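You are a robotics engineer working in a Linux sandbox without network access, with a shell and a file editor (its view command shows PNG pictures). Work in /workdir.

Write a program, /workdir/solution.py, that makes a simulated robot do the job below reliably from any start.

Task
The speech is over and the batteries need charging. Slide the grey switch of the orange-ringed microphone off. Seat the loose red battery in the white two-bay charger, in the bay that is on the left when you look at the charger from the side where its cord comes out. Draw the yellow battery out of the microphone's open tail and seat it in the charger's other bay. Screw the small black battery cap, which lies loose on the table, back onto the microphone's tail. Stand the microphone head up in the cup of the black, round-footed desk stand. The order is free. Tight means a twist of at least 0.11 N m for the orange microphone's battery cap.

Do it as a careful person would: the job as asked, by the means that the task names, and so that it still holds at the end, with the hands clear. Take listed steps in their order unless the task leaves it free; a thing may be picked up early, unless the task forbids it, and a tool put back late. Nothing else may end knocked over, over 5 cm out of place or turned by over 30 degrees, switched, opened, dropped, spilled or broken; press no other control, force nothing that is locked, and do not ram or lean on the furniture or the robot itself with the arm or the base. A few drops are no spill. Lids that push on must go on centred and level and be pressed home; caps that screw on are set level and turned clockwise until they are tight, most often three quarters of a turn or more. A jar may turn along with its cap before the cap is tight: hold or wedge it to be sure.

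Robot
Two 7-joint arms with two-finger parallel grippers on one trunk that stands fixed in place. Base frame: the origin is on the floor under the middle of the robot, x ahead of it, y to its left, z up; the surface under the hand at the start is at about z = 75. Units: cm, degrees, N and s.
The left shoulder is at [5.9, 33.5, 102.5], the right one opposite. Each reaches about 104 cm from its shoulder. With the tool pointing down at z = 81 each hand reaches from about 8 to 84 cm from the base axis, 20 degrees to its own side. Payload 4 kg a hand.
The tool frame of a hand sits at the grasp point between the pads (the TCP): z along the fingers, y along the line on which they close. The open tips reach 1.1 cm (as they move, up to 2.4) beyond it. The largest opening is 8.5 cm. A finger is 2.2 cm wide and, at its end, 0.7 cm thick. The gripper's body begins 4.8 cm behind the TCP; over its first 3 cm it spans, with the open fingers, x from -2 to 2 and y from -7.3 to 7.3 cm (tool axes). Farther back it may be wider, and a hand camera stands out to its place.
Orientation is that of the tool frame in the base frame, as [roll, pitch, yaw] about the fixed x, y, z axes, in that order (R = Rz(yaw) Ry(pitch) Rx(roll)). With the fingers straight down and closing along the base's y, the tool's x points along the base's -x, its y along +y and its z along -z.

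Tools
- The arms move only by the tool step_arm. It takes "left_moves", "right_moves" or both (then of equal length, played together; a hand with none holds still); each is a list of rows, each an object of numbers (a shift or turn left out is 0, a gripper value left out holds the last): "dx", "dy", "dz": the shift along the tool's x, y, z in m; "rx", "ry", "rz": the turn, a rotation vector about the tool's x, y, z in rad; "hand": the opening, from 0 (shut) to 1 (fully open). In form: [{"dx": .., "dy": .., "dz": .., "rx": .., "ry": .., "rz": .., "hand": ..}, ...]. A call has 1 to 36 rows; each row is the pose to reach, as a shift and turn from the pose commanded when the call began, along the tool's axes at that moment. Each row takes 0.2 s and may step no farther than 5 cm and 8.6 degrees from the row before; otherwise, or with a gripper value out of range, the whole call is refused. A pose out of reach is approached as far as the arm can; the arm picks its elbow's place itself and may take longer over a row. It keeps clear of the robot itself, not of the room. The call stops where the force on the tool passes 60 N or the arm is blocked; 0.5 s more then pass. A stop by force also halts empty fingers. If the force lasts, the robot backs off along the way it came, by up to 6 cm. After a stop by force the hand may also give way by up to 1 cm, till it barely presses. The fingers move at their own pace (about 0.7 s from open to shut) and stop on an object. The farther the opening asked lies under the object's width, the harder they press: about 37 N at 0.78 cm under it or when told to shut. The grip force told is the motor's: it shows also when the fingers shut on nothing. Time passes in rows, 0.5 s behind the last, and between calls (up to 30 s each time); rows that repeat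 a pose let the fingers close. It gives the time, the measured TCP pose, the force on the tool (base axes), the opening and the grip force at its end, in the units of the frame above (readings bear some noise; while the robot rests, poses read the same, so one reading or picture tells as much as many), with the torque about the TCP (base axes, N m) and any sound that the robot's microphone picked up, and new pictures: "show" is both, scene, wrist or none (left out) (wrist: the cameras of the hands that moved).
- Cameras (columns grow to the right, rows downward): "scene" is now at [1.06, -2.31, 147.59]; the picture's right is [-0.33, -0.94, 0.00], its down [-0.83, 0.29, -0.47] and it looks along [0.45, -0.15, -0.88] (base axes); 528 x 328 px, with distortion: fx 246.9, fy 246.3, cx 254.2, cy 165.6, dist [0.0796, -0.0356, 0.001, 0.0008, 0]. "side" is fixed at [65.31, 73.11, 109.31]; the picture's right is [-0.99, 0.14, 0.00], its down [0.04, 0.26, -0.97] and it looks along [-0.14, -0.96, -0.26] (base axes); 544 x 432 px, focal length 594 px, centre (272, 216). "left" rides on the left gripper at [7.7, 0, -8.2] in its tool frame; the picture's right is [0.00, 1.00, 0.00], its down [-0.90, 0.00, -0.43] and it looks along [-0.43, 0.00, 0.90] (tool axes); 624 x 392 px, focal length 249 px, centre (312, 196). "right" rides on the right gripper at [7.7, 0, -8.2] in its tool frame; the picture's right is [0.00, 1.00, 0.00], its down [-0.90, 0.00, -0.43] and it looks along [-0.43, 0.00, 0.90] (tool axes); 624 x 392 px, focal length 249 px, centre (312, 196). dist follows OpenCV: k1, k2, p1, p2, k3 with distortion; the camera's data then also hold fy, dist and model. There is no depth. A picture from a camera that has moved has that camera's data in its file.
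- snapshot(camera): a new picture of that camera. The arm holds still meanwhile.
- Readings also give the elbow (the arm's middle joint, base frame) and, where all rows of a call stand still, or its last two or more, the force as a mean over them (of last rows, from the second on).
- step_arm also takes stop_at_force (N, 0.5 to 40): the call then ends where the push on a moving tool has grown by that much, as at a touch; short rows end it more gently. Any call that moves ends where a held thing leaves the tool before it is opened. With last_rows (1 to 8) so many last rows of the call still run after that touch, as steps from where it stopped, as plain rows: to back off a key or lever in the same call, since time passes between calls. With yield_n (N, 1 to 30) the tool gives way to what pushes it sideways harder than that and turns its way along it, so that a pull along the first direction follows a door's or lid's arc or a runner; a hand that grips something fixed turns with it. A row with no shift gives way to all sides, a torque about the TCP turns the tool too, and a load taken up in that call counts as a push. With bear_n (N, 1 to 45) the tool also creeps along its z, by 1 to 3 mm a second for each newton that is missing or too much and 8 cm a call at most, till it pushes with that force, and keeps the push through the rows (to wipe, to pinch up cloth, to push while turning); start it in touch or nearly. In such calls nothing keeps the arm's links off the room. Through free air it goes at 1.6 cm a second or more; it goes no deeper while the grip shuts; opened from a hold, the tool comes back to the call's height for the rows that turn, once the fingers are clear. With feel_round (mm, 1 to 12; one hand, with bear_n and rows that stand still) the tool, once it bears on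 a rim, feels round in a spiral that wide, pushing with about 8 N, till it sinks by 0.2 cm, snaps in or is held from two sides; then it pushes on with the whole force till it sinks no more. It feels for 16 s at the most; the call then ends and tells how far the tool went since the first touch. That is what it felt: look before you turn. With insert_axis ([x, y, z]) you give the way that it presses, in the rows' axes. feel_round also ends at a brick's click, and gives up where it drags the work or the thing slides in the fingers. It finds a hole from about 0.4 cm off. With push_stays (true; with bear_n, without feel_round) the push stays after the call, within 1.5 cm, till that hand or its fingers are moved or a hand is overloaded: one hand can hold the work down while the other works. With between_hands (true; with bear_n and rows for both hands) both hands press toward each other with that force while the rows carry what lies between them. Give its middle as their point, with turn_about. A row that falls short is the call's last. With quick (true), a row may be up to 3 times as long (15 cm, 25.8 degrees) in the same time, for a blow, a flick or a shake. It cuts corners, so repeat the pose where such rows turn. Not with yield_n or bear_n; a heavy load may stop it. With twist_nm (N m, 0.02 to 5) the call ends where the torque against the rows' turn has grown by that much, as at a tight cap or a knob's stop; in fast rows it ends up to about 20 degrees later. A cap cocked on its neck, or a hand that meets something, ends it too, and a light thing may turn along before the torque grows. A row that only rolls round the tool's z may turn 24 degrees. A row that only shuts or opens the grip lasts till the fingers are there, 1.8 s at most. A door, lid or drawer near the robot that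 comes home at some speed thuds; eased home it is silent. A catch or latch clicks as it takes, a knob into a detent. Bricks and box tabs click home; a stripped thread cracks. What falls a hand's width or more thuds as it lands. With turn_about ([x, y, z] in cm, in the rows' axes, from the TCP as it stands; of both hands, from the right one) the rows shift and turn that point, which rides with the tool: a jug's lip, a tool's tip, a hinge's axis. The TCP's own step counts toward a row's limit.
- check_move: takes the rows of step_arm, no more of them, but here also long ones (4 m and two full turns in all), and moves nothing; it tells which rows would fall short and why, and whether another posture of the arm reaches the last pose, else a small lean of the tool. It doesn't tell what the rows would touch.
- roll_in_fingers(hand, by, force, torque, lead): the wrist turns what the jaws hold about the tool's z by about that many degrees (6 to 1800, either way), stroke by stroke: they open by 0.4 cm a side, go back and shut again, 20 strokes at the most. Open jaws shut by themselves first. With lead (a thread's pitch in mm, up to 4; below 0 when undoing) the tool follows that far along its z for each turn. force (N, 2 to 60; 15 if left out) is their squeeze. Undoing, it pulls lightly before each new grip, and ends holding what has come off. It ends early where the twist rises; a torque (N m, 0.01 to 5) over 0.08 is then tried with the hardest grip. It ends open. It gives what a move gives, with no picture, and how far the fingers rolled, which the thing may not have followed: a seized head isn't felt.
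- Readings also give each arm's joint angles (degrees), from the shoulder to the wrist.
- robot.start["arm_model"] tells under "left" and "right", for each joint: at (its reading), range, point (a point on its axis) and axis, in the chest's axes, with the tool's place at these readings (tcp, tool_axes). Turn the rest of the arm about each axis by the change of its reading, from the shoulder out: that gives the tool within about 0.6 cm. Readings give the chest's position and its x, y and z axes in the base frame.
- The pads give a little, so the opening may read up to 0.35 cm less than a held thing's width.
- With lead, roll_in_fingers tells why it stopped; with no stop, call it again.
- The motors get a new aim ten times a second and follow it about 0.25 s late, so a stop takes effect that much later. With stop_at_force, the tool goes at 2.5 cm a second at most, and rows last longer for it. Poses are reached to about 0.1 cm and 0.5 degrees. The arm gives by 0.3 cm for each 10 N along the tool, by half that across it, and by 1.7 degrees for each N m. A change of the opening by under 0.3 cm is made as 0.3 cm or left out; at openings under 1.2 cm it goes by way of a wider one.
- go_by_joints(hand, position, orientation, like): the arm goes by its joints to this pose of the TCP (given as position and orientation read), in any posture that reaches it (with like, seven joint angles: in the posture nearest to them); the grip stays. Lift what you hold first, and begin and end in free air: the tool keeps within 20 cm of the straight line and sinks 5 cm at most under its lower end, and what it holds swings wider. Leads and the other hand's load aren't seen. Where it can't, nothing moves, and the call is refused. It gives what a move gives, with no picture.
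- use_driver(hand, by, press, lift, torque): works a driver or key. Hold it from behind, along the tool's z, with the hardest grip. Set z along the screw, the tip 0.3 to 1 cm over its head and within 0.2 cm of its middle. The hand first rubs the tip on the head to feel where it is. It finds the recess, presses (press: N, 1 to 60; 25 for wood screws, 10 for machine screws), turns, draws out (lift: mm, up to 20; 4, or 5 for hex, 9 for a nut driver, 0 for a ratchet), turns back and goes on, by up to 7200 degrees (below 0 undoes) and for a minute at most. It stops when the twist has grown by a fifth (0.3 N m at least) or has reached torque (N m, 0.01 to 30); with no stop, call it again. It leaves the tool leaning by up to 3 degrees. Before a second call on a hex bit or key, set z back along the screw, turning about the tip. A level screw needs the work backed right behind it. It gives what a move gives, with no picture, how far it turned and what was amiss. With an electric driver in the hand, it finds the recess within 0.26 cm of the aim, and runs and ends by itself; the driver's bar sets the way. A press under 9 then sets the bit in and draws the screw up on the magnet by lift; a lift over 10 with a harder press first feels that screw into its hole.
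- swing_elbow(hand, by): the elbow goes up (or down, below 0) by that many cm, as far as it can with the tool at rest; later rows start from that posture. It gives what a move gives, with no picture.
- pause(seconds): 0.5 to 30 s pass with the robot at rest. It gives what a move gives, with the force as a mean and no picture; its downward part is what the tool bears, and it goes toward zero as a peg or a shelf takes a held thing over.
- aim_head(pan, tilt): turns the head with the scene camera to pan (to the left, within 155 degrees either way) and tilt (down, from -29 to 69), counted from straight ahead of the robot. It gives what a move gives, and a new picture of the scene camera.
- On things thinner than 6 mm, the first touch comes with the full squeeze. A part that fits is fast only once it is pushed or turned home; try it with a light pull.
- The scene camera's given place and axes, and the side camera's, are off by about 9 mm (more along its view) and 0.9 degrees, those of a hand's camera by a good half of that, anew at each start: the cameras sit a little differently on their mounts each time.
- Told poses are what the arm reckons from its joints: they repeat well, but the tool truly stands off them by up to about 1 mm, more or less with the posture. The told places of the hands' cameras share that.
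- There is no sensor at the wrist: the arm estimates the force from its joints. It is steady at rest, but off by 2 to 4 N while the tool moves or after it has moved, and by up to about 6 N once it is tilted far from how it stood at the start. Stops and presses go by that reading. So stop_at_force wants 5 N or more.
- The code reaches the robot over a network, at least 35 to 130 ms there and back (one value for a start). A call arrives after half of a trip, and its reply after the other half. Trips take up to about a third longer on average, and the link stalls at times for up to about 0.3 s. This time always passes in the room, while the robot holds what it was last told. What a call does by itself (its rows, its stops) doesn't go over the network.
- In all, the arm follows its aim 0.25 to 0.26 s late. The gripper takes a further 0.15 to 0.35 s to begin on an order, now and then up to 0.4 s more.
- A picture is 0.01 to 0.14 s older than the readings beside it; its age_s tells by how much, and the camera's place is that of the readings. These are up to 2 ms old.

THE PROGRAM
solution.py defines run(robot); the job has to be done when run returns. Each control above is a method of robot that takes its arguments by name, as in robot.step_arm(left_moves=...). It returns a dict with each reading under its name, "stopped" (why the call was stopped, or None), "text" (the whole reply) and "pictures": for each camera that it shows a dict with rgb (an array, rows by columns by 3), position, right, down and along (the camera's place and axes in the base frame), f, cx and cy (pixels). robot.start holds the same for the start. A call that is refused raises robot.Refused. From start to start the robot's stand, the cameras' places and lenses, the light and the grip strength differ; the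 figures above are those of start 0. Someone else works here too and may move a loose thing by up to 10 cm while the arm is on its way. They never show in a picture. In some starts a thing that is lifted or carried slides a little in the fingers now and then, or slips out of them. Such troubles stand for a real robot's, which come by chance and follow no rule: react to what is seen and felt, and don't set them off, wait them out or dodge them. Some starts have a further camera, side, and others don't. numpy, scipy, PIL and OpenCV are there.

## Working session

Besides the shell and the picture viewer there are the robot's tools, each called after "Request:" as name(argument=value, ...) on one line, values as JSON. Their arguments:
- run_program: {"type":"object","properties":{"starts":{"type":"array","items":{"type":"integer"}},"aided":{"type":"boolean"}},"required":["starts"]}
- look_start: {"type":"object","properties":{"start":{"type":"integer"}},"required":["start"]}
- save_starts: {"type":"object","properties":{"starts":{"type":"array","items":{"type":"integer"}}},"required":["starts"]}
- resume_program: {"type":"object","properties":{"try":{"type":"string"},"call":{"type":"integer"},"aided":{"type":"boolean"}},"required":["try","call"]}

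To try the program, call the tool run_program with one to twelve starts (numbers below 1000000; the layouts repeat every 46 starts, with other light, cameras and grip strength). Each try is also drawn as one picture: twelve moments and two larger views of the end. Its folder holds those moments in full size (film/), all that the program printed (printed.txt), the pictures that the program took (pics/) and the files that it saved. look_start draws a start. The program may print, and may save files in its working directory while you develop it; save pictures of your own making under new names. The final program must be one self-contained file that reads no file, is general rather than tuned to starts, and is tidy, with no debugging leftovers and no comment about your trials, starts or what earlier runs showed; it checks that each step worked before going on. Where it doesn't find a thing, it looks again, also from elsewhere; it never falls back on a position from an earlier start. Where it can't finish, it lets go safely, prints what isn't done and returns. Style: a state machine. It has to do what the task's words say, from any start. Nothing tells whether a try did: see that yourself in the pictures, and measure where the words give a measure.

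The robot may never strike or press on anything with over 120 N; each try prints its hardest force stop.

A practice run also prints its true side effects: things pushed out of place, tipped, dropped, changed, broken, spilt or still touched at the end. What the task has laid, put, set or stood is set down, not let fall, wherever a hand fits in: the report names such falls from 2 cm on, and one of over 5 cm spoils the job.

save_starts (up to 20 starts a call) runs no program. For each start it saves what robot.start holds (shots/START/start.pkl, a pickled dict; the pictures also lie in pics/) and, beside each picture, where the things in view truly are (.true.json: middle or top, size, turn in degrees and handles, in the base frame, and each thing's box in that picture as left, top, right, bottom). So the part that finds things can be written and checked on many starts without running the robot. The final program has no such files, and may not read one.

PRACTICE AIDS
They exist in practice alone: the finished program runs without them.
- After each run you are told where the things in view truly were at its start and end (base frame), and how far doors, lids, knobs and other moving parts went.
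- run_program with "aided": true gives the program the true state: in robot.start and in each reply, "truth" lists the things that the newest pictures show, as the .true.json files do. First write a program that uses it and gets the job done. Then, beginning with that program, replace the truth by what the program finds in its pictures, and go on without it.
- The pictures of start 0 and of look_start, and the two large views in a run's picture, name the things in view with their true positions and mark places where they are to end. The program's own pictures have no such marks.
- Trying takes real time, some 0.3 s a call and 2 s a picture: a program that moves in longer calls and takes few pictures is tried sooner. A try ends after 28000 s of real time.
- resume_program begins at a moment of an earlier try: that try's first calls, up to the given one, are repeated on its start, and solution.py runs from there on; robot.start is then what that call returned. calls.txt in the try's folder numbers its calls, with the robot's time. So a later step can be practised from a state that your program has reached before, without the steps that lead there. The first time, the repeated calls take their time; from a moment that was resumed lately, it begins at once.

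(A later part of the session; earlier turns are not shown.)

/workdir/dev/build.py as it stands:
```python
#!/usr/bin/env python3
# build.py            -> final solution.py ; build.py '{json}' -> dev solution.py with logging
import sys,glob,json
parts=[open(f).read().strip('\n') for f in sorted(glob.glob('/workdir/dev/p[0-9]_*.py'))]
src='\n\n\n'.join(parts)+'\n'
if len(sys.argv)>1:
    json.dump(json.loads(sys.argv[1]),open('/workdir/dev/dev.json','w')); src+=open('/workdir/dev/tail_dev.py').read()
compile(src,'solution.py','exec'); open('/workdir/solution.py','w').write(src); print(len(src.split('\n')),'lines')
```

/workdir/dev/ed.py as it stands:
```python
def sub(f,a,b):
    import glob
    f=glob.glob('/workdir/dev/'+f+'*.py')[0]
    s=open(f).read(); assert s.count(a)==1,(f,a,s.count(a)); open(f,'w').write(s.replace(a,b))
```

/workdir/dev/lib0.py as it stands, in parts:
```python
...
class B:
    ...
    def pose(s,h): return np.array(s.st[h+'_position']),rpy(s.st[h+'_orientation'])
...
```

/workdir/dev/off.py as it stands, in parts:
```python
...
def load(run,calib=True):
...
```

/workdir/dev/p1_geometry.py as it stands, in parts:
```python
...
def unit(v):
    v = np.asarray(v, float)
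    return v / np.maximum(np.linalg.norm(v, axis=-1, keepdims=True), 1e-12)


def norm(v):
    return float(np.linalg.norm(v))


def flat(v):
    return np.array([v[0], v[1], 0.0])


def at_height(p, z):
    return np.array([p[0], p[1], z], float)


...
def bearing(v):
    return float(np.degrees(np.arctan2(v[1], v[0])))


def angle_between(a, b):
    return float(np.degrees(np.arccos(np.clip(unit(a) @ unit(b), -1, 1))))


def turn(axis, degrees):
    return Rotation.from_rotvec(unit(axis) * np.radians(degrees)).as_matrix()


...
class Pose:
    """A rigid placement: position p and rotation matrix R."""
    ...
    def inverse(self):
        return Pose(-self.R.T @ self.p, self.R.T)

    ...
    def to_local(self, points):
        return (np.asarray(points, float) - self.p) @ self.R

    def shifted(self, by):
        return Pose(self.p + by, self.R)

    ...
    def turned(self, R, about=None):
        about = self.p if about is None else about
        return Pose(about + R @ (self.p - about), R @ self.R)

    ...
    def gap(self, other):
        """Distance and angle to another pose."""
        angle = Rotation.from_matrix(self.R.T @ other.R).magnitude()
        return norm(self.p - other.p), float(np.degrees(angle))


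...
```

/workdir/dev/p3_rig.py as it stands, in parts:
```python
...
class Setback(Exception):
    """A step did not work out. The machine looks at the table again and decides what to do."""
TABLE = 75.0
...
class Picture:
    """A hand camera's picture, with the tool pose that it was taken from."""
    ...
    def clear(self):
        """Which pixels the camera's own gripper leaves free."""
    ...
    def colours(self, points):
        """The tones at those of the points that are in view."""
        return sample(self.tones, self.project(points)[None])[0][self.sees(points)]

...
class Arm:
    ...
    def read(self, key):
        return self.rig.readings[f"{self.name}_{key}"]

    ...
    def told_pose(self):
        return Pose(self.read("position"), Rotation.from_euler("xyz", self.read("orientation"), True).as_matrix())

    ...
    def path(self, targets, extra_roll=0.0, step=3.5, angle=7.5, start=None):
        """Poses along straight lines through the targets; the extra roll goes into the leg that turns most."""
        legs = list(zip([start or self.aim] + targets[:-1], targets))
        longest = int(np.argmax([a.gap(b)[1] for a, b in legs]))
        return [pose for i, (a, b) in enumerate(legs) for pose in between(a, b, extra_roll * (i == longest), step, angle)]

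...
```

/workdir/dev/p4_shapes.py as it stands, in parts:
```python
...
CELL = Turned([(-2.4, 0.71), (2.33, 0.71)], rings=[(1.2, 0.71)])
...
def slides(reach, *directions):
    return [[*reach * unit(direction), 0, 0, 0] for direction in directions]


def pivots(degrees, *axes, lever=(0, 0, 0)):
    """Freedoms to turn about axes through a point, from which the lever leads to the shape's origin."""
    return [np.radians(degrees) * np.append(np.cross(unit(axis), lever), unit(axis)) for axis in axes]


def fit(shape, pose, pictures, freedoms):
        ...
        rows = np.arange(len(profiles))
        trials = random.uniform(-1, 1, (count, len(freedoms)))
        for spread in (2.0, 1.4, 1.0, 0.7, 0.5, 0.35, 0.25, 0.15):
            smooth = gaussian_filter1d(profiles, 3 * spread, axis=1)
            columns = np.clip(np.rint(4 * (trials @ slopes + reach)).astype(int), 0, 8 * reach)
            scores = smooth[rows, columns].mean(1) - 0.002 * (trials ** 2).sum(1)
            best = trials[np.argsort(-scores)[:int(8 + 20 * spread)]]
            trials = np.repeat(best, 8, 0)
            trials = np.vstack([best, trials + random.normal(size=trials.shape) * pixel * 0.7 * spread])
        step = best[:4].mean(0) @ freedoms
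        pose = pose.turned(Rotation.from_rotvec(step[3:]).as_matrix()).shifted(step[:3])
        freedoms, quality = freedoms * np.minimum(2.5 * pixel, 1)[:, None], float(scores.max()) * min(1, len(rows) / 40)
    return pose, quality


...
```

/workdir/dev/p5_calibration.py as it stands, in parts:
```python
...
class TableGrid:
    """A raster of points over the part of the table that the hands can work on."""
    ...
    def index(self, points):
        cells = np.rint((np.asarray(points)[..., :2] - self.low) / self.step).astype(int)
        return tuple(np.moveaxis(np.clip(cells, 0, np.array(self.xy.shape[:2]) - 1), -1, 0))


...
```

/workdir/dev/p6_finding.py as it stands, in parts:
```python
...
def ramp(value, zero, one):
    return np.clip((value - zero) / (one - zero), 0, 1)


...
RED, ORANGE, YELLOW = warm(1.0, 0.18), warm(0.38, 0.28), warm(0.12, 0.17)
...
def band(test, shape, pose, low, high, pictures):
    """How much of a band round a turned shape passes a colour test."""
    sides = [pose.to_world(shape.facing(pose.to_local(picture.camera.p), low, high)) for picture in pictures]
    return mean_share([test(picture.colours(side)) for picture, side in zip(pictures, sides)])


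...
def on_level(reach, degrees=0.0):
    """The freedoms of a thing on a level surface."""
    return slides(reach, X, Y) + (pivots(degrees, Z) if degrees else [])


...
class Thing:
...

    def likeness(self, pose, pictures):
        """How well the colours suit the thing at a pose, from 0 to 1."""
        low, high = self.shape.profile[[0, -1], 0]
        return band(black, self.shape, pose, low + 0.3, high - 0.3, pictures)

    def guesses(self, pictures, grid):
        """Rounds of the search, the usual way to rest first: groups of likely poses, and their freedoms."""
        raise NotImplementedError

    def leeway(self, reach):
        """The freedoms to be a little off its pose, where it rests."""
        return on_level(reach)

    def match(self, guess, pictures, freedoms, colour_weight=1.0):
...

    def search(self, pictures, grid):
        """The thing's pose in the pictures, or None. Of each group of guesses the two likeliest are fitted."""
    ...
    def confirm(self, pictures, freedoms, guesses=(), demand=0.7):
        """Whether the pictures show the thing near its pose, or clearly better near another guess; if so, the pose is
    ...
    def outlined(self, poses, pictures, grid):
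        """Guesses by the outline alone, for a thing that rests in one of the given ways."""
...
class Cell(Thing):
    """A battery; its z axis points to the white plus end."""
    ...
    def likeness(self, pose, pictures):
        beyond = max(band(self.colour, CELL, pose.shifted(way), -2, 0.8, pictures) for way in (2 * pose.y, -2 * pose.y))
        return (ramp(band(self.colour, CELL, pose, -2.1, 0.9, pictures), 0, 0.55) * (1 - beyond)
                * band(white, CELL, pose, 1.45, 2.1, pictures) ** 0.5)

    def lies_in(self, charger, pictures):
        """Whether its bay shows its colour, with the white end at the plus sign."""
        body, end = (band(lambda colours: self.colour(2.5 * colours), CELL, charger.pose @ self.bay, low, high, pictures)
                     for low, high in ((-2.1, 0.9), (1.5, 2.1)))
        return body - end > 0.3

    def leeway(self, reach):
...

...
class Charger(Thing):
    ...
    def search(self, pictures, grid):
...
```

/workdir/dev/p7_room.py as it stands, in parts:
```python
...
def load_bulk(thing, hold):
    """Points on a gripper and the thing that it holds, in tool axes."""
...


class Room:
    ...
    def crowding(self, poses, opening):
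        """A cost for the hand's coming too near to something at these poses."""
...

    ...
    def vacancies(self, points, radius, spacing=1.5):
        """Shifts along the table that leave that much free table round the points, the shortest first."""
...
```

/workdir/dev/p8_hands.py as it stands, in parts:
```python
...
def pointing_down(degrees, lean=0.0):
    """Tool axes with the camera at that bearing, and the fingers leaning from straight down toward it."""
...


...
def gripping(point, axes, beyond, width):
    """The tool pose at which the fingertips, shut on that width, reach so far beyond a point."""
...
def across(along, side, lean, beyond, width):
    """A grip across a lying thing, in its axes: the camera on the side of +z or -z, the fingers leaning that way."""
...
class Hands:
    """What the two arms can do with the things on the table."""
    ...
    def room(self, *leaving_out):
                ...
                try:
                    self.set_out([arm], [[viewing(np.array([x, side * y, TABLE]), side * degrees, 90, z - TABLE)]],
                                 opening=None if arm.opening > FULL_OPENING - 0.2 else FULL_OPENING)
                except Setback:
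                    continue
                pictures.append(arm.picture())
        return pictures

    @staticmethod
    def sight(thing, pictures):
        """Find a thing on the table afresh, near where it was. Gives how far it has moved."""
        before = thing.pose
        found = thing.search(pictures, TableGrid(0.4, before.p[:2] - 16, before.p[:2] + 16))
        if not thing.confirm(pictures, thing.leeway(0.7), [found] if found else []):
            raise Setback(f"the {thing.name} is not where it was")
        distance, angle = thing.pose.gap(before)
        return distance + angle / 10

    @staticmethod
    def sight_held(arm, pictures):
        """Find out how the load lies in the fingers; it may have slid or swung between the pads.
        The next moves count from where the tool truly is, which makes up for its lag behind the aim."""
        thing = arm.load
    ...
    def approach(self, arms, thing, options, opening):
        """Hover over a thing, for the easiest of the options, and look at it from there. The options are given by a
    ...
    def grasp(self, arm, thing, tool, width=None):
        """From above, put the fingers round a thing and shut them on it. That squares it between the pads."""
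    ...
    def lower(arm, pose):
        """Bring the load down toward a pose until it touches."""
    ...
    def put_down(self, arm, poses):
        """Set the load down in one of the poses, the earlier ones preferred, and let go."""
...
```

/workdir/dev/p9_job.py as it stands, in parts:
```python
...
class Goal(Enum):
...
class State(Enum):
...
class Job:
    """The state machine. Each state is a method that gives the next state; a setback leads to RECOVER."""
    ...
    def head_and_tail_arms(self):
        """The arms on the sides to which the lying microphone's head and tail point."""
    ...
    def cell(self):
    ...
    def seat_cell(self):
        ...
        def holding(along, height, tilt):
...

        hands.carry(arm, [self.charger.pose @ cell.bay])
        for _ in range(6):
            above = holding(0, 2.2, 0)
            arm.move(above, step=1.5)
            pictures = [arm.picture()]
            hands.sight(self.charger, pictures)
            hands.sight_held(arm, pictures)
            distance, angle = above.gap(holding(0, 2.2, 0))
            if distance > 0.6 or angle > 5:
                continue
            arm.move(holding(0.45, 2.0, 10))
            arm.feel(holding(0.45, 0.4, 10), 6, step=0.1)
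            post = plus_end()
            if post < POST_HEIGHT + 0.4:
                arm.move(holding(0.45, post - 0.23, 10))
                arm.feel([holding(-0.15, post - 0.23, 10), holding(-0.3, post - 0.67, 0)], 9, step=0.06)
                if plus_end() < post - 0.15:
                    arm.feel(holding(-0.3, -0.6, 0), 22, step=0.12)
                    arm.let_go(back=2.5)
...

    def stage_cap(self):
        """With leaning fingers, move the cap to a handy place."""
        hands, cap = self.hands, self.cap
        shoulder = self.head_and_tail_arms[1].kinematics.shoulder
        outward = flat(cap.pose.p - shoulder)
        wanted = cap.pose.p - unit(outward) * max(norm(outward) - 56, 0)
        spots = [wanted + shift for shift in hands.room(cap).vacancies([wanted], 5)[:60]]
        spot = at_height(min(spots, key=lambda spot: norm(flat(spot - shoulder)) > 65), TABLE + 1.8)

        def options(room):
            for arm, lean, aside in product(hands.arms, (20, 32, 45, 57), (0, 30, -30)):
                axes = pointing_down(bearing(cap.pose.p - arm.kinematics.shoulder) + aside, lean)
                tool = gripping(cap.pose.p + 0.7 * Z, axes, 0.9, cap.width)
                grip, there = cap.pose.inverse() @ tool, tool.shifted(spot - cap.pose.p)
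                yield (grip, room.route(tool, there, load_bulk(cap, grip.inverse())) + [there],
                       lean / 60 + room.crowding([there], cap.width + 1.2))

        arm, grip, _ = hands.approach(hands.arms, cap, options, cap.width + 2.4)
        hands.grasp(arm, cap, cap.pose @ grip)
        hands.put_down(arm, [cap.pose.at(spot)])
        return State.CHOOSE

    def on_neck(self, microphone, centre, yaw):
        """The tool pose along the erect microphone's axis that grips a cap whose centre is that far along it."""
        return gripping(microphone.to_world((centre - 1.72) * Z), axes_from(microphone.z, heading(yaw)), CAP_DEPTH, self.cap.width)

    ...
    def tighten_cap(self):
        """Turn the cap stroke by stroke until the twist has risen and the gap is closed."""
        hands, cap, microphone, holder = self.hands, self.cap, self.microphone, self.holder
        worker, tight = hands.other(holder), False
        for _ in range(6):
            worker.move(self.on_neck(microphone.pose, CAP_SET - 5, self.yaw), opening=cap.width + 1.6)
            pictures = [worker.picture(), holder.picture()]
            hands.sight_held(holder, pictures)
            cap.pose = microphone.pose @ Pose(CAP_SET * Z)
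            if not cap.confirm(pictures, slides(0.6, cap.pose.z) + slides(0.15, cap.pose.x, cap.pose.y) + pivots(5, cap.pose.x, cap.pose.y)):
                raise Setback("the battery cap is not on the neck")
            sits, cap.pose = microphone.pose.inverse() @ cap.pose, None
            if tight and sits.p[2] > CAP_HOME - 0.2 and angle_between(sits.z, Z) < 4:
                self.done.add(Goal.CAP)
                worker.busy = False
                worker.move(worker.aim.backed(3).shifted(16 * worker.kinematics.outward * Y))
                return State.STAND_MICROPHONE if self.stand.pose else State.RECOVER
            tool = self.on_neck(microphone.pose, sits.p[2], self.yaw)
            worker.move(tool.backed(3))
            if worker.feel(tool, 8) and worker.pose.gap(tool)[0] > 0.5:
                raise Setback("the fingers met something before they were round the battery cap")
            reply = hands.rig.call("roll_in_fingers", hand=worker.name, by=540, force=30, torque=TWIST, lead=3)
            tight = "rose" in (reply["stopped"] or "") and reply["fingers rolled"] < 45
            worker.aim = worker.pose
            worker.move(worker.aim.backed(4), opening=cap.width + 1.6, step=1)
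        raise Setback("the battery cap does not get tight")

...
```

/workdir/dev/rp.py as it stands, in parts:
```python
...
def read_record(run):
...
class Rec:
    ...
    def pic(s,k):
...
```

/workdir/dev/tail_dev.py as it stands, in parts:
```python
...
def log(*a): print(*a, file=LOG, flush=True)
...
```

View /workdir/out/a.png

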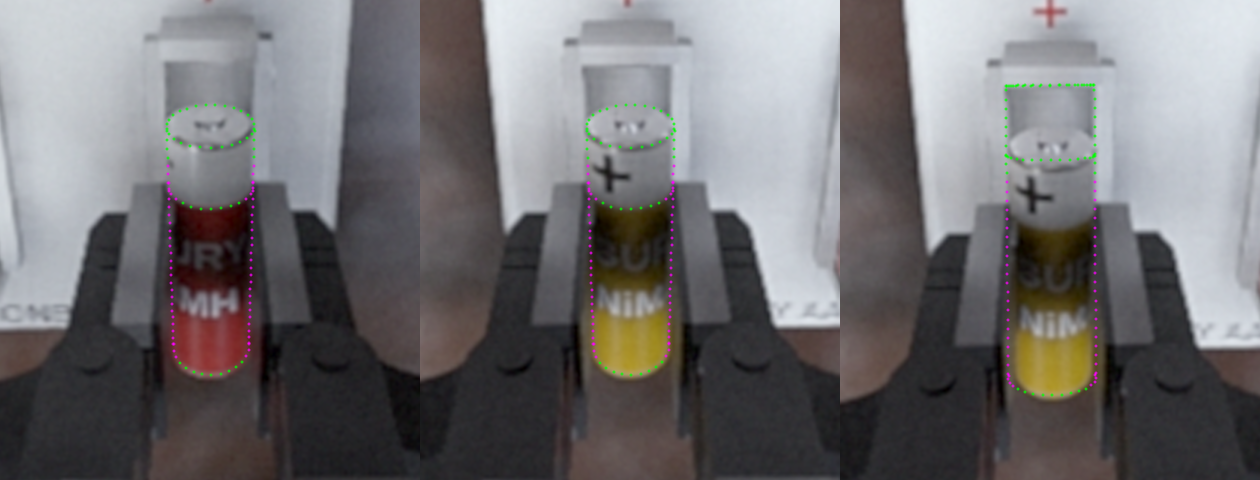

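```bash
cd /workdir/dev; cat > slides.py <<'E'
#!/usr/bin/env python3
# slides.py RUN... : true pose of held things in tool axes, at each snapshot while they are held
import sys,re
exec(open('/workdir/dev/rp.py').read())
for run in sys.argv[1:]:
  for d in sorted(glob.glob('/workdir/runs/'+run+'*')):
    R=read_record(d); L=open(d+'/log.txt').read()
    marks=[(int(k),s) for s,k in re.findall(r'=== (\w+) \(call (\d+)',L)]
    rd=dict(R[0]); out=[]; seen=set()
    for k,x in enumerate(R):
        if not k or not isinstance(x[2],dict): continue
        rd.update(x[2])
        if x[0]!='snapshot': continue
        k0,st=[m for m in marks if m[0]<k][-1]
        for h in ('left','right'):
            w=rd[h+'_grip_width']; T=Pose(rd[h+'_position'],Rotation.from_euler('xyz',rd[h+'_orientation'],True).as_matrix())
            name={'seat_cell':'rechargeable cell','set_cap':'battery cap' if w<3.4 else 'ringed microphone','stand_microphone':'ringed microphone'}.get(st)
            if not name or not (1.2<w<1.6 if st=='seat_cell' else 3.1<w<3.8) or (k0,h) in seen: continue
            ts=[t for t in x[2].get('truth',[]) if t['name'].endswith(name) and norm(np.array(t['centre'])-T.p)<6]
            if ts:
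                t=min(ts,key=lambda t:norm(np.array(t['centre'])-T.p)); p=T.to_local(t['centre'])
                if st!='stand_microphone' or T.p[2]>93: seen.add((k0,h)); out.append(f"{name[-4:].strip()}({p[0]:.1f},{p[2]:.1f}|{t['tilt']})")
    print(d[-11:],' '.join(out))
E
chmod +x slides.py; ./slides.py 022 023 026 031 032
```

```text
/022_start0 cell(0.0,1.9|90) cell(-0.0,1.8|90) hone(-2.8,1.0|16) cap(0.3,2.3|15) hone(-2.7,1.1|180)
/023_start1 cell(-0.0,1.8|90) cell(-0.0,2.0|90) hone(-2.8,1.1|14) cap(0.1,2.2|15) hone(-2.6,1.1|175)
/023_start2 cell(-0.1,1.8|90) cell(-0.0,1.7|90) hone(-2.8,1.0|15) cap(0.0,2.2|15) hone(-2.7,1.0|179)
/023_start3 cell(0.1,1.8|90) cell(0.1,1.9|90) hone(-2.9,1.0|16) cap(0.1,2.2|15) hone(-2.8,1.0|179)
/023_start4 cell(0.0,1.8|90) cell(-0.1,1.8|90) hone(-2.7,1.0|15) cap(0.2,2.1|16) hone(-2.7,1.0|15) cap(0.2,2.2|15)
026_start10 cell(-0.0,1.9|90) cell(-0.1,1.8|90) hone(-2.8,1.2|11) cap(0.1,2.2|15) hone(-2.8,1.2|179)
/026_start5 cell(0.1,1.9|90) cell(0.1,1.8|90) hone(-2.8,1.1|15) cap(0.1,2.2|15) hone(-2.7,1.1|180)
/026_start6 cell(0.0,1.9|90) cell(-0.1,1.9|90) cell(-0.1,1.9|90) hone(-2.7,1.1|13) cap(0.1,2.2|15) hone(-3.4,1.2|178) hone(-2.7,0.9|179)
/026_start7 cell(-0.1,1.8|90) cell(0.0,1.9|90) hone(-2.8,1.1|13) cap(0.2,2.1|15) hone(-2.8,1.1|180)
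/026_start8 cell(0.0,1.8|90) cell(-0.0,1.7|90) hone(-2.8,1.0|16) cap(-0.0,2.1|15) hone(-2.7,1.0|180)
/026_start9 cell(-0.0,1.7|90) cell(0.0,1.7|90) hone(-2.8,1.1|15) cap(-0.0,2.2|15) hone(-2.7,1.1|180)
031_start11 
031_start12 cell(-0.2,1.9|90) cell(-0.1,1.8|90) hone(-2.7,1.1|16) cap(0.1,2.1|15) hone(-2.7,1.0|179)
031_start13 cell(-0.0,1.9|90) cell(-0.1,1.9|90) hone(-2.7,1.1|15) cap(0.1,2.3|15) hone(-2.7,1.0|180)
031_start14 cell(0.0,1.8|90) cell(-0.0,1.8|90) hone(-2.8,1.0|15) cap(0.0,2.0|15) hone(-3.0,1.1|179)
031_start15 cell(-0.0,1.8|90) cell(0.0,1.7|90) hone(-2.7,1.0|16) cap(0.1,2.2|15) hone(-2.7,1.0|179)
031_start17 cell(-0.0,1.9|90) cell(0.0,1.9|90) hone(-2.7,1.2|15) cap(-0.1,2.2|15) hone(-2.7,1.0|179)
031_start18 cell(0.0,1.8|90) cell(-0.0,1.8|90) hone(-2.8,0.9|15) cap(0.0,1.9|15) hone(-2.8,1.0|179)
031_start19 cell(-0.1,2.0|90) cell(-0.0,1.8|90) hone(-2.8,1.0|16) cap(0.1,2.4|15) hone(-2.7,1.0|179)
032_start11 cell(-0.1,1.8|90) cell(-0.2,1.9|90) hone(-2.7,1.2|11) cap(0.0,2.3|15) hone(-2.9,1.2|180)
032_start20 cell(0.0,1.8|90) cell(-0.0,1.9|90) cell(0.0,1.9|90) hone(-2.9,1.1|12) cap(0.0,2.3|15) hone(-2.6,1.1|180)
032_start21 cell(-0.1,2.0|90) cell(-0.0,1.9|90) hone(-2.7,1.0|15) cap(-0.1,2.3|15) hone(-2.7,0.9|179)
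032_start23 cell(-0.0,1.9|90) cell(-0.0,1.9|90) hone(-2.8,1.0|15) cap(0.1,2.4|15) hone(-3.2,1.3|177)
032_start24 cell(-0.0,1.9|90) cell(-0.0,1.9|90) hone(-2.7,1.0|15) cap(-0.0,2.2|15) hone(-2.7,1.0|179)
032_start25 cell(-0.0,1.9|90) cell(-0.0,1.8|90) hone(-2.7,1.0|15) cap(-0.0,2.3|15) hone(-2.7,0.9|179)
032_start26 cell(-0.1,1.9|90) cell(-0.1,2.0|90) hone(-2.8,1.1|15) cap(0.0,2.3|15) hone(-2.6,0.9|180)
032_start27 cell(0.0,1.8|90) cell(0.0,1.8|90) hone(-2.7,1.1|15) cap(0.0,2.1|15) hone(-2.8,1.0|179)
```

```bash
cd /workdir/dev; cat > /tmp/prep.py <<'E'
exec(open('/workdir/dev/rp.py').read())
import re
out=[]
for d in sorted(glob.glob('/workdir/runs/03[12]_*')+glob.glob('/workdir/runs/026_*')):
    if '031_start11' in d: continue
    r=Rec(os.path.basename(d)); L=open(d+'/log.txt').read()
    marks=[(int(k),s) for s,k in re.findall(r'=== (\w+) \(call (\d+)',L)]
    for k0,s in marks:
        if s!='seat_cell': continue
        ks=[k for k in r.ks if k>k0 and [m for m in marks if m[0]<k][-1][0]==k0]
        if not ks: continue
        p=r.pic(ks[0]); col='red' if re.search(r'red battery pics \[%d\]'%ks[0],L) else 'yellow'
        t=min([t for t in p.truth if t['name']=='rechargeable cell'],key=lambda t:norm(np.array(t['centre'])-p.told.p))
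        side=1 if p.tool.x[0]<0 else -1
        out.append(dict(name=d[-11:]+col,col=col,rgb=p.rgb,f=p.f,centre=p.centre,told=(p.told.p,p.told.R),opening=p.opening,mount=(p.arm.mount.p,p.arm.mount.R),offset=p.arm.offset,truth=t['centre'],side=side))
pickle.dump(out,open('/workdir/dev/held_cells.pkl','wb')); print(len(out),sum(o['side']<0 for o in out))
E
time python3 /tmp/prep.py
cat > t_held.py <<'E'
exec(open('/workdir/dev/rp.py').read())
from types import SimpleNamespace as NS
def cases():
    for o in pickle.load(open('/workdir/dev/held_cells.pkl','rb')):
        arm=NS(told_pose=Pose(*o['told']),opening=o['opening'],mount=Pose(*o['mount']),offset=o['offset'])
        arm.pose=arm.told_pose.shifted(arm.offset)
        p=Picture(arm,dict(rgb=o['rgb'],f=o['f'],cx=o['centre'][0]+.5,cy=o['centre'][1]+.5))
        arm.load=Cell(o['col'],RED if o['col']=='red' else YELLOW,1)
        yield o,arm,p,across(0,o['side'],0,.55,1.4).inverse()
def trial(sight,perturbations):
    C=list(cases())
    for dx,dz,sw in perturbations:
        E=[];fail=0
        for o,arm,p,nom in C:
            arm.hold=nom.turned(turn(Y,sw)).shifted([dx,0,dz])
            try: sight(arm,[p])
            except Setback: fail+=1; continue
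            e=arm.hold.p-nom.p; E.append([e[0],e[2],np.degrees(np.arcsin(arm.hold.z[2]))*o['side']])
        E=np.array(E); bad=(np.abs(E[:,0])>.3)|(np.abs(E[:,1])>.35)|(np.abs(E[:,2])>7)
        print((dx,dz,sw),'fail',fail,'bad',bad.sum(),'of',len(C),'mean',E[~bad].mean(0),'sd',E[~bad].std(0),'max',np.abs(E).max(0),flush=True)
if __name__=='__main__': trial(Hands.sight_held,[(0,0,0),(.6,0,0),(-.6,0,0),(0,-.5,0),(0,0,10)])
E
time python3 t_held.py
```

```text
44 5
(0, 0, 0) fail 0 bad 1 of 44 mean [ 0.02 -0.02  0.91] sd [0.09 0.11 1.34] max [ 1.1   0.54 23.9 ]
(0.6, 0, 0) fail 0 bad 0 of 44 mean [ 0.02 -0.02  0.93] sd [0.09 0.1  1.22] max [0.25 0.28 2.63]
(-0.6, 0, 0) fail 0 bad 1 of 44 mean [-0.02  0.04  1.38] sd [0.07 0.1  1.02] max [1.09 1.07 7.27]
(0, -0.5, 0) fail 0 bad 1 of 44 mean [ 0.02 -0.02  0.89] sd [0.08 0.1  1.25] max [ 1.11  0.56 23.46]
(0, 0, 10) fail 0 bad 0 of 44 mean [0.   0.   0.92] sd [0.08 0.11 1.19] max [0.24 0.26 2.79]
real	1m17.216s
user	1m29.275s
sys	0m2.242s

real	0m28.643s
user	0m28.708s
sys	0m0.120s
```

```bash
cd /workdir/dev; python3 - <<'E'
from ed import sub
sub('p4','''            trials = np.vstack([best, trials + random.normal(size=trials.shape) * pixel * 0.7 * spread])
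''','''            trials = np.clip(np.vstack([best, trials + random.normal(size=trials.shape) * pixel * 0.7 * spread]), -1.3, 1.3)
''')
sub('p6','''    def likeness(self, pose, pictures):
        beyond =''','''    def tinted(self, pose, low, high, pictures):
        """How much of a band shows its colour, be it in shadow."""
        return band(lambda colours: self.colour(2.5 * colours), CELL, pose, low, high, pictures)

    def likeness(self, pose, pictures):
        beyond =''')
sub('p6','''                * band(white, CELL, pose, 1.45, 2.1, pictures) ** 0.5)
''','''                * band(white, CELL, pose, 1.45, 2.1, pictures) ** 0.5 * self.collar(pose, pictures))

    def collar(self, pose, pictures):
        return ramp(self.tinted(pose, 0.3, 0.9, pictures), -0.02, 0.3)
''')
sub('p6','''        body, end = (band(lambda colours: self.colour(2.5 * colours), CELL, charger.pose @ self.bay, low, high, pictures)
                     for low, high in ((-2.1, 0.9), (1.5, 2.1)))
        return body - end > 0.3
''','''        pose = charger.pose @ self.bay
        return self.tinted(pose, -2.1, 0.9, pictures) - self.tinted(pose, 1.5, 2.1, pictures) > 0.3
''')
E
cat > /tmp/l.py <<'E'
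__name__='x'
exec(open('/workdir/dev/t_held.py').read())
v=[]
for o,arm,p,nom in cases():
    c=arm.load; pose=arm.pose@nom
    v.append([c.tinted(pose,.3,.9,[p]),band(c.colour,CELL,pose,-2.1,.9,[p]),band(white,CELL,pose,1.45,2.1,[p]),c.likeness(pose,[p]),*[c.match(pose,[p],slides(.3,arm.pose.x,Z)+slides(.1,arm.pose.y)+pivots(4,arm.pose.y),w)[0] for w in (0,.3)]])
v=np.array(v); print(np.percentile(v,[0,5,10,50,100],axis=0))
trial(Hands.sight_held,[(0,0,0),(.6,0,0),(-.6,0,0),(0,-.5,0),(0,0,10),(0,0,-10),(.4,-.4,6)])
E
time python3 /tmp/l.py
```

```text
[[0.04 0.36 0.03 0.02 0.33 0.15]
 [0.13 0.36 0.04 0.08 0.34 0.21]
 [0.16 0.36 0.1  0.13 0.35 0.23]
 [0.34 0.38 0.24 0.33 0.4  0.29]
 [0.67 0.55 0.83 0.84 0.47 0.39]]
(0, 0, 0) fail 0 bad 0 of 44 mean [ 0.01 -0.01  0.97] sd [0.09 0.11 1.35] max [0.28 0.32 2.76]
(0.6, 0, 0) fail 0 bad 0 of 44 mean [ 0.02 -0.02  0.88] sd [0.08 0.11 1.22] max [0.26 0.29 2.7 ]
(-0.6, 0, 0) fail 0 bad 0 of 44 mean [-0.03  0.04  1.49] sd [0.06 0.09 1.02] max [0.15 0.23 3.14]
(0, -0.5, 0) fail 0 bad 0 of 44 mean [ 0.01 -0.01  0.92] sd [0.09 0.11 1.26] max [0.27 0.31 2.75]
(0, 0, 10) fail 0 bad 1 of 44 mean [-0.01  0.01  0.96] sd [0.09 0.11 1.24] max [0.88 0.92 6.18]
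(0, 0, -10) fail 0 bad 0 of 44 mean [-0.05  0.07  1.76] sd [0.07 0.09 0.85] max [0.21 0.26 3.64]
(0.4, -0.4, 6) fail 0 bad 0 of 44 mean [ 0.02 -0.02  0.87] sd [0.09 0.11 1.28] max [0.28 0.32 2.77]
real	0m42.566s
user	0m42.365s
sys	0m0.392s
```

```bash
cd /workdir/dev; python3 - <<'E'
s=open('p6_finding.py').read()
a=s.index('    def tinted('); b=s.index('    def leeway(self, reach):\n        return on_level(reach, 10) +')
s=s[:a]+'''    def two_toned(self, pose, low, pictures):
        """How much more of its hue shows on the body, from a height on, than on the plus end; be it in shadow."""
        def hued(colours):
            return self.colour(1.4 * colours / (colours.max(-1, keepdims=True) + 0.1))
        return band(hued, CELL, pose, low, 0.9, pictures) - band(hued, CELL, pose, 1.5, 2.1, pictures)

    def likeness(self, pose, pictures):
        body = band(self.colour, CELL, pose, -2.1, 0.9, pictures)
        beside = max(band(self.colour, CELL, pose.shifted(way * pose.y), -2, 0.8, pictures) for way in (2, -2))
        end = band(white, CELL, pose, 1.45, 2.1, pictures)
        return (ramp(body, 0, 0.55) * (1 - beside) * ramp(end, -0.15, 0.85) ** 0.5
                * ramp(self.two_toned(pose, 0.3, pictures), -0.01, 0.3))

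    def lies_in(self, charger, pictures):
        """Whether its bay shows its colour, with the white end at the plus sign."""
        return self.two_toned(charger.pose @ self.bay, -2.1, pictures) > 0.3

'''+s[b:]
open('p6_finding.py','w').write(s)
E
sed -i 's/c.tinted(pose,.3,.9,\[p\])/c.two_toned(pose,.3,[p])/' /tmp/l.py; python3 /tmp/l.py
cat > t_survey.py <<'E'
# all surveys of the given runs: search for both cells again, compare with the truth; and lies_in at every press picture
exec(open('/workdir/dev/rp.py').read())
import re
for run in sys.argv[1:]:
  for d in sorted(glob.glob('/workdir/runs/'+run+'*')):
    r=Rec(os.path.basename(d)); L=open(d+'/log.txt').read(); out=[]
    marks=[(int(k),s) for s,k in re.findall(r'=== (\w+) \(call (\d+)',L)]
    for k0,s in marks:
        ks=[k for k in r.ks if k>k0 and [m for m in marks if m[0]<k][-1][0]==k0]
        if s not in('look','press_cell') or not ks: continue
        P=[r.pic(k) for k in ks]; T={(t['name'],tuple(t.get('centre',()))):t for p in P for t in p.truth}.values()
        ch=[t for t in T if t['name']=='cell charger']
        if not ch: continue
        c=Charger(); c.pose=Pose([*ch[-1]['centre'][:2],75],turn(Z,ch[-1]['yaw']+90))
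        cells=[Cell('r',RED,-1),Cell('y',YELLOW,1)]
        if s=='press_cell': out.append('P['+' '.join('%.2f'%x.two_toned(c.pose@x.bay,-2.1,[p]) for p in P[:2] for x in cells)+']'); continue
        for x in cells:
            if x.lies_in(c,P): out.append(x.name+':bay'); continue
            pose=x.search(P,TableGrid(.4))
            if pose is None: out.append(x.name+':-'); continue
            e=min(norm(pose.p-t['centre']) for t in T if t['name']=='rechargeable cell')
            out.append('%s:%.2f/e%.1f/%.0f'%(x.name,x.match(pose,P,on_level(.1))[0],e,bearing(pose.z)))
    print(d[-11:],*out,flush=True)
E
time python3 t_survey.py 026 031 032
```

```text
[[0.12 0.36 0.03 0.12 0.33 0.25]
 [0.15 0.36 0.04 0.19 0.34 0.26]
 [0.2  0.36 0.1  0.27 0.35 0.27]
 [0.56 0.38 0.24 0.42 0.4  0.31]
 [0.71 0.55 0.83 0.92 0.47 0.41]]
(0, 0, 0) fail 0 bad 0 of 44 mean [ 0.01 -0.01  0.97] sd [0.09 0.11 1.35] max [0.28 0.32 2.76]
(0.6, 0, 0) fail 0 bad 0 of 44 mean [ 0.03 -0.03  0.81] sd [0.09 0.11 1.23] max [0.26 0.29 2.7 ]
(-0.6, 0, 0) fail 0 bad 0 of 44 mean [-0.02  0.04  1.44] sd [0.08 0.11 1.16] max [0.26 0.3  3.14]
(0, -0.5, 0) fail 0 bad 0 of 44 mean [ 0.01 -0.01  0.92] sd [0.09 0.11 1.26] max [0.27 0.31 2.75]
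(0, 0, 10) fail 0 bad 1 of 44 mean [-0.   -0.    0.64] sd [0.09 0.12 1.65] max [0.88 0.92 6.7 ]
(0, 0, -10) fail 0 bad 1 of 44 mean [-0.05  0.07  1.75] sd [0.07 0.09 0.89] max [ 0.42  1.15 20.94]
(0.4, -0.4, 6) fail 0 bad 0 of 44 mean [ 0.02 -0.02  0.87] sd [0.09 0.11 1.28] max [0.28 0.32 2.77]
026_start10 r:0.42/e0.0/-80 y:- P[0.34 0.00 0.45 0.00] P[0.40 0.38 0.40 0.21]
/026_start5 r:0.42/e0.1/-80 y:- P[0.23 0.00 0.30 0.00] P[0.44 0.15] r:bay y:0.32/e1.3/-0 P[0.70 0.67] r:bay y:bay P[0.71 0.65] r:bay y:bay P[0.74 0.64 0.68 0.45]
/026_start6 r:0.35/e0.1/-80 y:- P[0.19 0.00 0.27 0.00] r:- y:- P[0.41 0.24 0.32 0.42] r:- y:bay
/026_start7 r:0.43/e0.1/-80 y:- P[0.20 0.00 0.27 0.00] P[0.39 0.40] r:bay y:bay P[0.43 0.49] r:bay y:bay P[0.30 0.38 0.30 0.41]
/026_start8 r:0.46/e0.1/-80 y:- P[0.08 0.00 0.29 0.00] P[0.48 0.10 0.48 0.43]
/026_start9 r:0.43/e0.0/-79 y:- P[0.17 0.00 0.15 0.00] P[0.50 0.40 0.40 0.24]
031_start11 r:0.43/e0.1/-80 y:- r:0.39/e0.2/-78 y:- r:0.40/e0.2/-78 y:- r:0.40/e0.2/-77 y:- r:0.40/e0.2/-78 y:- r:0.39/e0.2/-77 y:-
031_start12 r:0.42/e0.0/-81 y:- P[0.20 0.00 0.44 0.00] P[0.48 0.19 0.45 0.51]
031_start13 r:0.46/e0.1/-80 y:- P[0.00 0.00 0.36 0.00] P[0.35 0.08 0.39 0.52]
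031_start14 r:0.43/e0.0/-80 y:- P[0.02 0.00 0.39 0.00] P[0.45 0.02 0.47 0.56]
031_start15 r:0.44/e0.0/-80 y:- P[0.20 0.00 0.63 0.00] P[0.57 0.17 0.55 0.65]
031_start17 r:0.44/e0.1/-80 y:- P[0.21 0.00 0.60 0.00] P[0.37 0.25 0.43 0.61]
031_start18 r:0.46/e0.1/-80 y:- P[0.08 0.00 0.33 0.00] P[0.50 0.13 0.41 0.53]
031_start19 r:0.45/e0.1/-80 y:- P[0.27 0.00 0.64 0.00] P[0.52 0.04] r:bay y:bay P[0.39 0.54 0.56 0.29]
032_start11 r:0.43/e0.1/-80 y:- P[0.35 0.00 0.55 0.00] P[0.65 0.59 0.67 0.64]
032_start20 r:0.41/e0.0/-80 y:- P[0.43 0.00 0.39 0.00] r:bay y:0.43/e0.1/-88 P[0.35 0.36 0.37 0.35]
032_start21 r:0.44/e0.1/-80 y:- P[0.68 0.00 0.67 0.00] P[0.72 0.56 0.71 0.66]
032_start23 r:0.49/e0.1/-80 y:- r:0.49/e0.0/-112 y:- P[0.70 0.00 0.52 0.00] P[0.53 0.43 0.63 0.49]
032_start24 r:0.41/e0.1/-80 y:- P[0.56 0.00 0.48 0.00] P[0.49 0.44 0.42 0.54]
032_start25 r:0.42/e0.1/-81 y:- P[0.43 0.00 0.40 0.00] P[0.36 0.45 0.42 0.40]
032_start26 r:0.42/e0.2/-80 y:- P[0.45 0.00 0.44 0.00] P[0.65 0.65 0.66 0.65]
032_start27 r:0.41/e0.1/-80 y:- P[0.53 0.00 0.57 0.00] P[0.41 0.58 0.54 0.52]
real	3m4.448s
user	3m28.859s
sys	0m0.963s
```

```bash
cd /workdir/dev; sed -i 's/self.colour(1.4 \* colours/self.colour(2.3 * colours/' p6_finding.py; sed -i "s/        cells=\[Cell/        c.confirm(P[:8] if s=='look' else P[:1],c.leeway(.4)); cells=[Cell/; s/out.append(x.name+':bay')/out.append(x.name+':bay%.2f'%x.two_toned(c.pose@x.bay,-2.1,P))/" t_survey.py; (python3 /tmp/l.py > /tmp/a.txt &) ; python3 t_survey.py 026_start5 026_start6 026_start7 026_start9 031_start19 032; cat /tmp/a.txt
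```

```text
/026_start5 r:0.42/e0.1/-80 y:- P[0.55 0.00 0.58 0.00] P[0.63 0.26] r:bay0.80 y:0.36/e0.0/180 P[0.77 0.83] r:bay0.81 y:bay0.41 P[0.79 0.66] r:bay0.80 y:bay0.62 P[0.78 0.60 0.76 0.67]
/026_start6 r:0.36/e0.1/-80 y:- P[0.28 0.00 0.56 0.00] r:bay0.49 y:- P[0.48 0.48 0.63 0.60] r:bay0.49 y:bay0.61
/026_start7 r:0.43/e0.1/-80 y:- P[0.29 0.00 0.63 0.00] P[0.66 0.40] r:bay0.69 y:bay0.51 P[0.49 0.52] r:bay0.71 y:bay0.57 P[0.49 0.60 0.63 0.70]
/026_start9 r:0.43/e0.0/-79 y:- P[0.34 0.00 0.48 0.00] P[0.64 0.40 0.61 0.35]
031_start19 r:0.45/e0.1/-80 y:- P[0.46 0.00 0.68 0.00] P[0.65 0.41] r:bay0.67 y:bay0.63 P[0.48 0.59 0.56 0.50]
032_start11 r:0.43/e0.1/-80 y:- P[0.69 0.00 0.70 0.00] P[0.69 0.61 0.71 0.69]
032_start20 r:0.41/e0.0/-80 y:- P[0.67 0.00 0.58 0.00] r:bay0.60 y:0.43/e0.1/-88 P[0.65 0.69 0.66 0.73]
032_start21 r:0.44/e0.1/-80 y:- P[0.85 0.00 0.82 0.00] P[0.77 0.68 0.80 0.73]
032_start23 r:0.49/e0.1/-80 y:- r:0.49/e0.0/-112 y:- P[0.87 0.00 0.64 0.00] P[0.70 0.67 0.85 0.77]
032_start24 r:0.41/e0.1/-80 y:- P[0.70 0.00 0.75 0.00] P[0.69 0.72 0.63 0.69]
032_start25 r:0.42/e0.1/-81 y:- P[0.72 0.00 0.78 0.00] P[0.65 0.69 0.68 0.75]
032_start26 r:0.42/e0.2/-80 y:- P[0.70 0.00 0.76 0.00] P[0.64 0.59 0.67 0.62]
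032_start27 r:0.41/e0.1/-80 y:- P[0.64 0.00 0.70 0.00] P[0.59 0.72 0.71 0.75]
[[0.13 0.36 0.03 0.12 0.33 0.26]
 [0.17 0.36 0.04 0.21 0.34 0.27]
 [0.22 0.36 0.1  0.33 0.35 0.27]
 [0.64 0.38 0.24 0.42 0.4  0.31]
 [0.87 0.55 0.83 0.92 0.47 0.41]]
(0, 0, 0) fail 0 bad 0 of 44 mean [ 0.01 -0.01  0.97] sd [0.09 0.11 1.35] max [0.28 0.32 2.76]
(0.6, 0, 0) fail 0 bad 0 of 44 mean [ 0.03 -0.03  0.81] sd [0.09 0.11 1.23] max [0.26 0.29 2.7 ]
(-0.6, 0, 0) fail 0 bad 0 of 44 mean [-0.03  0.05  1.5 ] sd [0.06 0.1  1.04] max [0.15 0.23 3.14]
(0, -0.5, 0) fail 0 bad 0 of 44 mean [ 0.01 -0.01  0.92] sd [0.09 0.11 1.26] max [0.27 0.31 2.75]
(0, 0, 10) fail 0 bad 1 of 44 mean [ 0.01 -0.01  0.61] sd [0.1  0.12 1.63] max [0.88 0.92 6.7 ]
(0, 0, -10) fail 0 bad 0 of 44 mean [-0.05  0.07  1.73] sd [0.07 0.09 0.88] max [0.21 0.26 3.64]
(0.4, -0.4, 6) fail 0 bad 1 of 44 mean [ 0.02 -0.02  0.87] sd [0.09 0.11 1.29] max [ 0.66  0.89 10.11]
```

```bash
cd /workdir/dev; python3 - <<'E'
from ed import sub
s=open('p9_job.py').read()
a=s.index('    def stage_cap('); b=s.index('    def on_neck(')
s=s[:a]+'''    def cap_moves(self, arm, spot):
        """Ways to move the cap with leaning fingers: the tool's axes where it lies and at the spot, and a cost.
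        If its mouth is not down, the fingers' lean changes by a quarter turn that brings the mouth lower."""
        pose = self.cap.pose
        here, there = (bearing(point - arm.kinematics.shoulder) for point in (pose.p, spot))
        if pose.z[2] < -0.7:
            for lean, aside in product((20, 32, 45, 57), (0, 30, -30)):
                yield pointing_down(here + aside, lean), pointing_down(here + aside, lean), lean / 60
            return
        for lean, aside in product((55, 65), (0, 40, -40)):
            if pose.z[2] > 0.7:
                yield pointing_down(here + aside, lean), pointing_down(there + aside, lean - 90), 0
                yield pointing_down(here + aside, lean - 90), pointing_down(there + aside, lean), 0
            else:
                yield pointing_down(bearing(pose.z), lean), pointing_down(there + aside, lean - 90), 0
                yield pointing_down(bearing(-pose.z), lean - 90), pointing_down(there + aside, lean), 0

    def stage_cap(self):
        """Move the cap to a handy place."""
        hands, cap, places = self.hands, self.cap, []
        shoulder = self.head_and_tail_arms[1].kinematics.shoulder
        outward = flat(cap.pose.p - shoulder)
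        wanted = cap.pose.p - unit(outward) * max(norm(outward) - 56, 0)
        spots = [wanted + shift for shift in hands.room(cap).vacancies([wanted], 5)[:60]]
        spot = min(spots, key=lambda spot: norm(flat(spot - shoulder)) > 65)

        def options(room):
            places.clear()
            for arm in hands.arms:
                for before, after, cost in self.cap_moves(arm, spot):
                    tool = gripping(cap.pose.p + 0.7 * Z * (cap.pose.z[2] < -0.7), before, 0.8, cap.width)
                    grip = cap.pose.inverse() @ tool
                    places.append(cap.resting(spot, after @ grip.R.T))
                    there = places[-1] @ grip
                    route = room.route(tool, there, load_bulk(cap, grip.inverse()))
                    yield grip, route + [there], cost + room.crowding([there], cap.width + 1.2)

        arm, grip, number = hands.approach(hands.arms, cap, options, cap.width + 2.4)
        hands.grasp(arm, cap, cap.pose @ grip)
        hands.put_down(arm, [places[number]])
        if cap.pose.z[2] > -0.7:
            return State.LOOK
        return State.CHOOSE

'''+s[b:]
open('p9_job.py','w').write(s)
sub('p6','''    def guesses(self, pictures, grid):
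        yield self.outlined([Pose(Z * (TABLE + 1.8)''','''    @staticmethod
    def resting(spot, axes):
        """Its pose on the table at a spot, on an end or on its side."""
        return Pose(at_height(spot, TABLE + (1.78 if abs(axes[2, 2]) > 0.7 else 1.64)), axes)

    def guesses(self, pictures, grid):
        yield self.outlined([Pose(Z * (TABLE + 1.8)''')
sub('p9','''            distance, angle = above.gap(holding(0, 2.2, 0))
''','''            distance, angle = above.gap(holding(0, 2.2, 0))
            if angle_between(holding(0, 2.2, 0).z, -Z) > 14:
                raise Setback(f"the {cell.name} has swung round in the fingers")
''')
sub('p9','angle_between(sits.z, Z) < 4:','angle_between(sits.z, Z) < 6:')
sub('p9','''slides(0.15, cap.pose.x, cap.pose.y) + pivots(5, cap.pose.x, cap.pose.y)''','''slides(0.15, cap.pose.x, cap.pose.y) + pivots(6, cap.pose.x, cap.pose.y)''')
E
cat > patch/flip.py <<'E'
# turns the cap mouth up, by way of its side, with surveys in between; nothing else
def _choose(self):
    n = self.n = getattr(self, 'n', 0) + 1
    self.goal = Goal.CAP
    if n == 1: self.cap.pose = self.cap.pose @ Pose([0, 0, 0], turn(X, 180))
    if n == 2:
        if self.cap.pose is None or abs(self.cap.pose.z[2]) > .5: self.cap.pose = self.kept
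        if self.cap.pose.z @ self.kept.z < 0: self.cap.pose = self.cap.pose @ Pose([0, 0, 0], turn(X, 180))
    return State.STAGE_CAP if n < 3 else State.FINISH
Job.choose = _choose
_stage = Job.stage_cap
def _st(self): _stage(self); self.kept = self.cap.pose; return State.LOOK
Job.stage_cap = _st
def _sight0(thing, pictures):
    before = thing.pose; thing.confirm(pictures, thing.leeway(0.7)); return thing.pose.gap(before)[0]
Hands.sight = staticmethod(_sight0)
E
./build.py '{"setbacks":0,"truth":["battery cap"],"patch":["flip.py"]}'
```

```text
2028 lines
```

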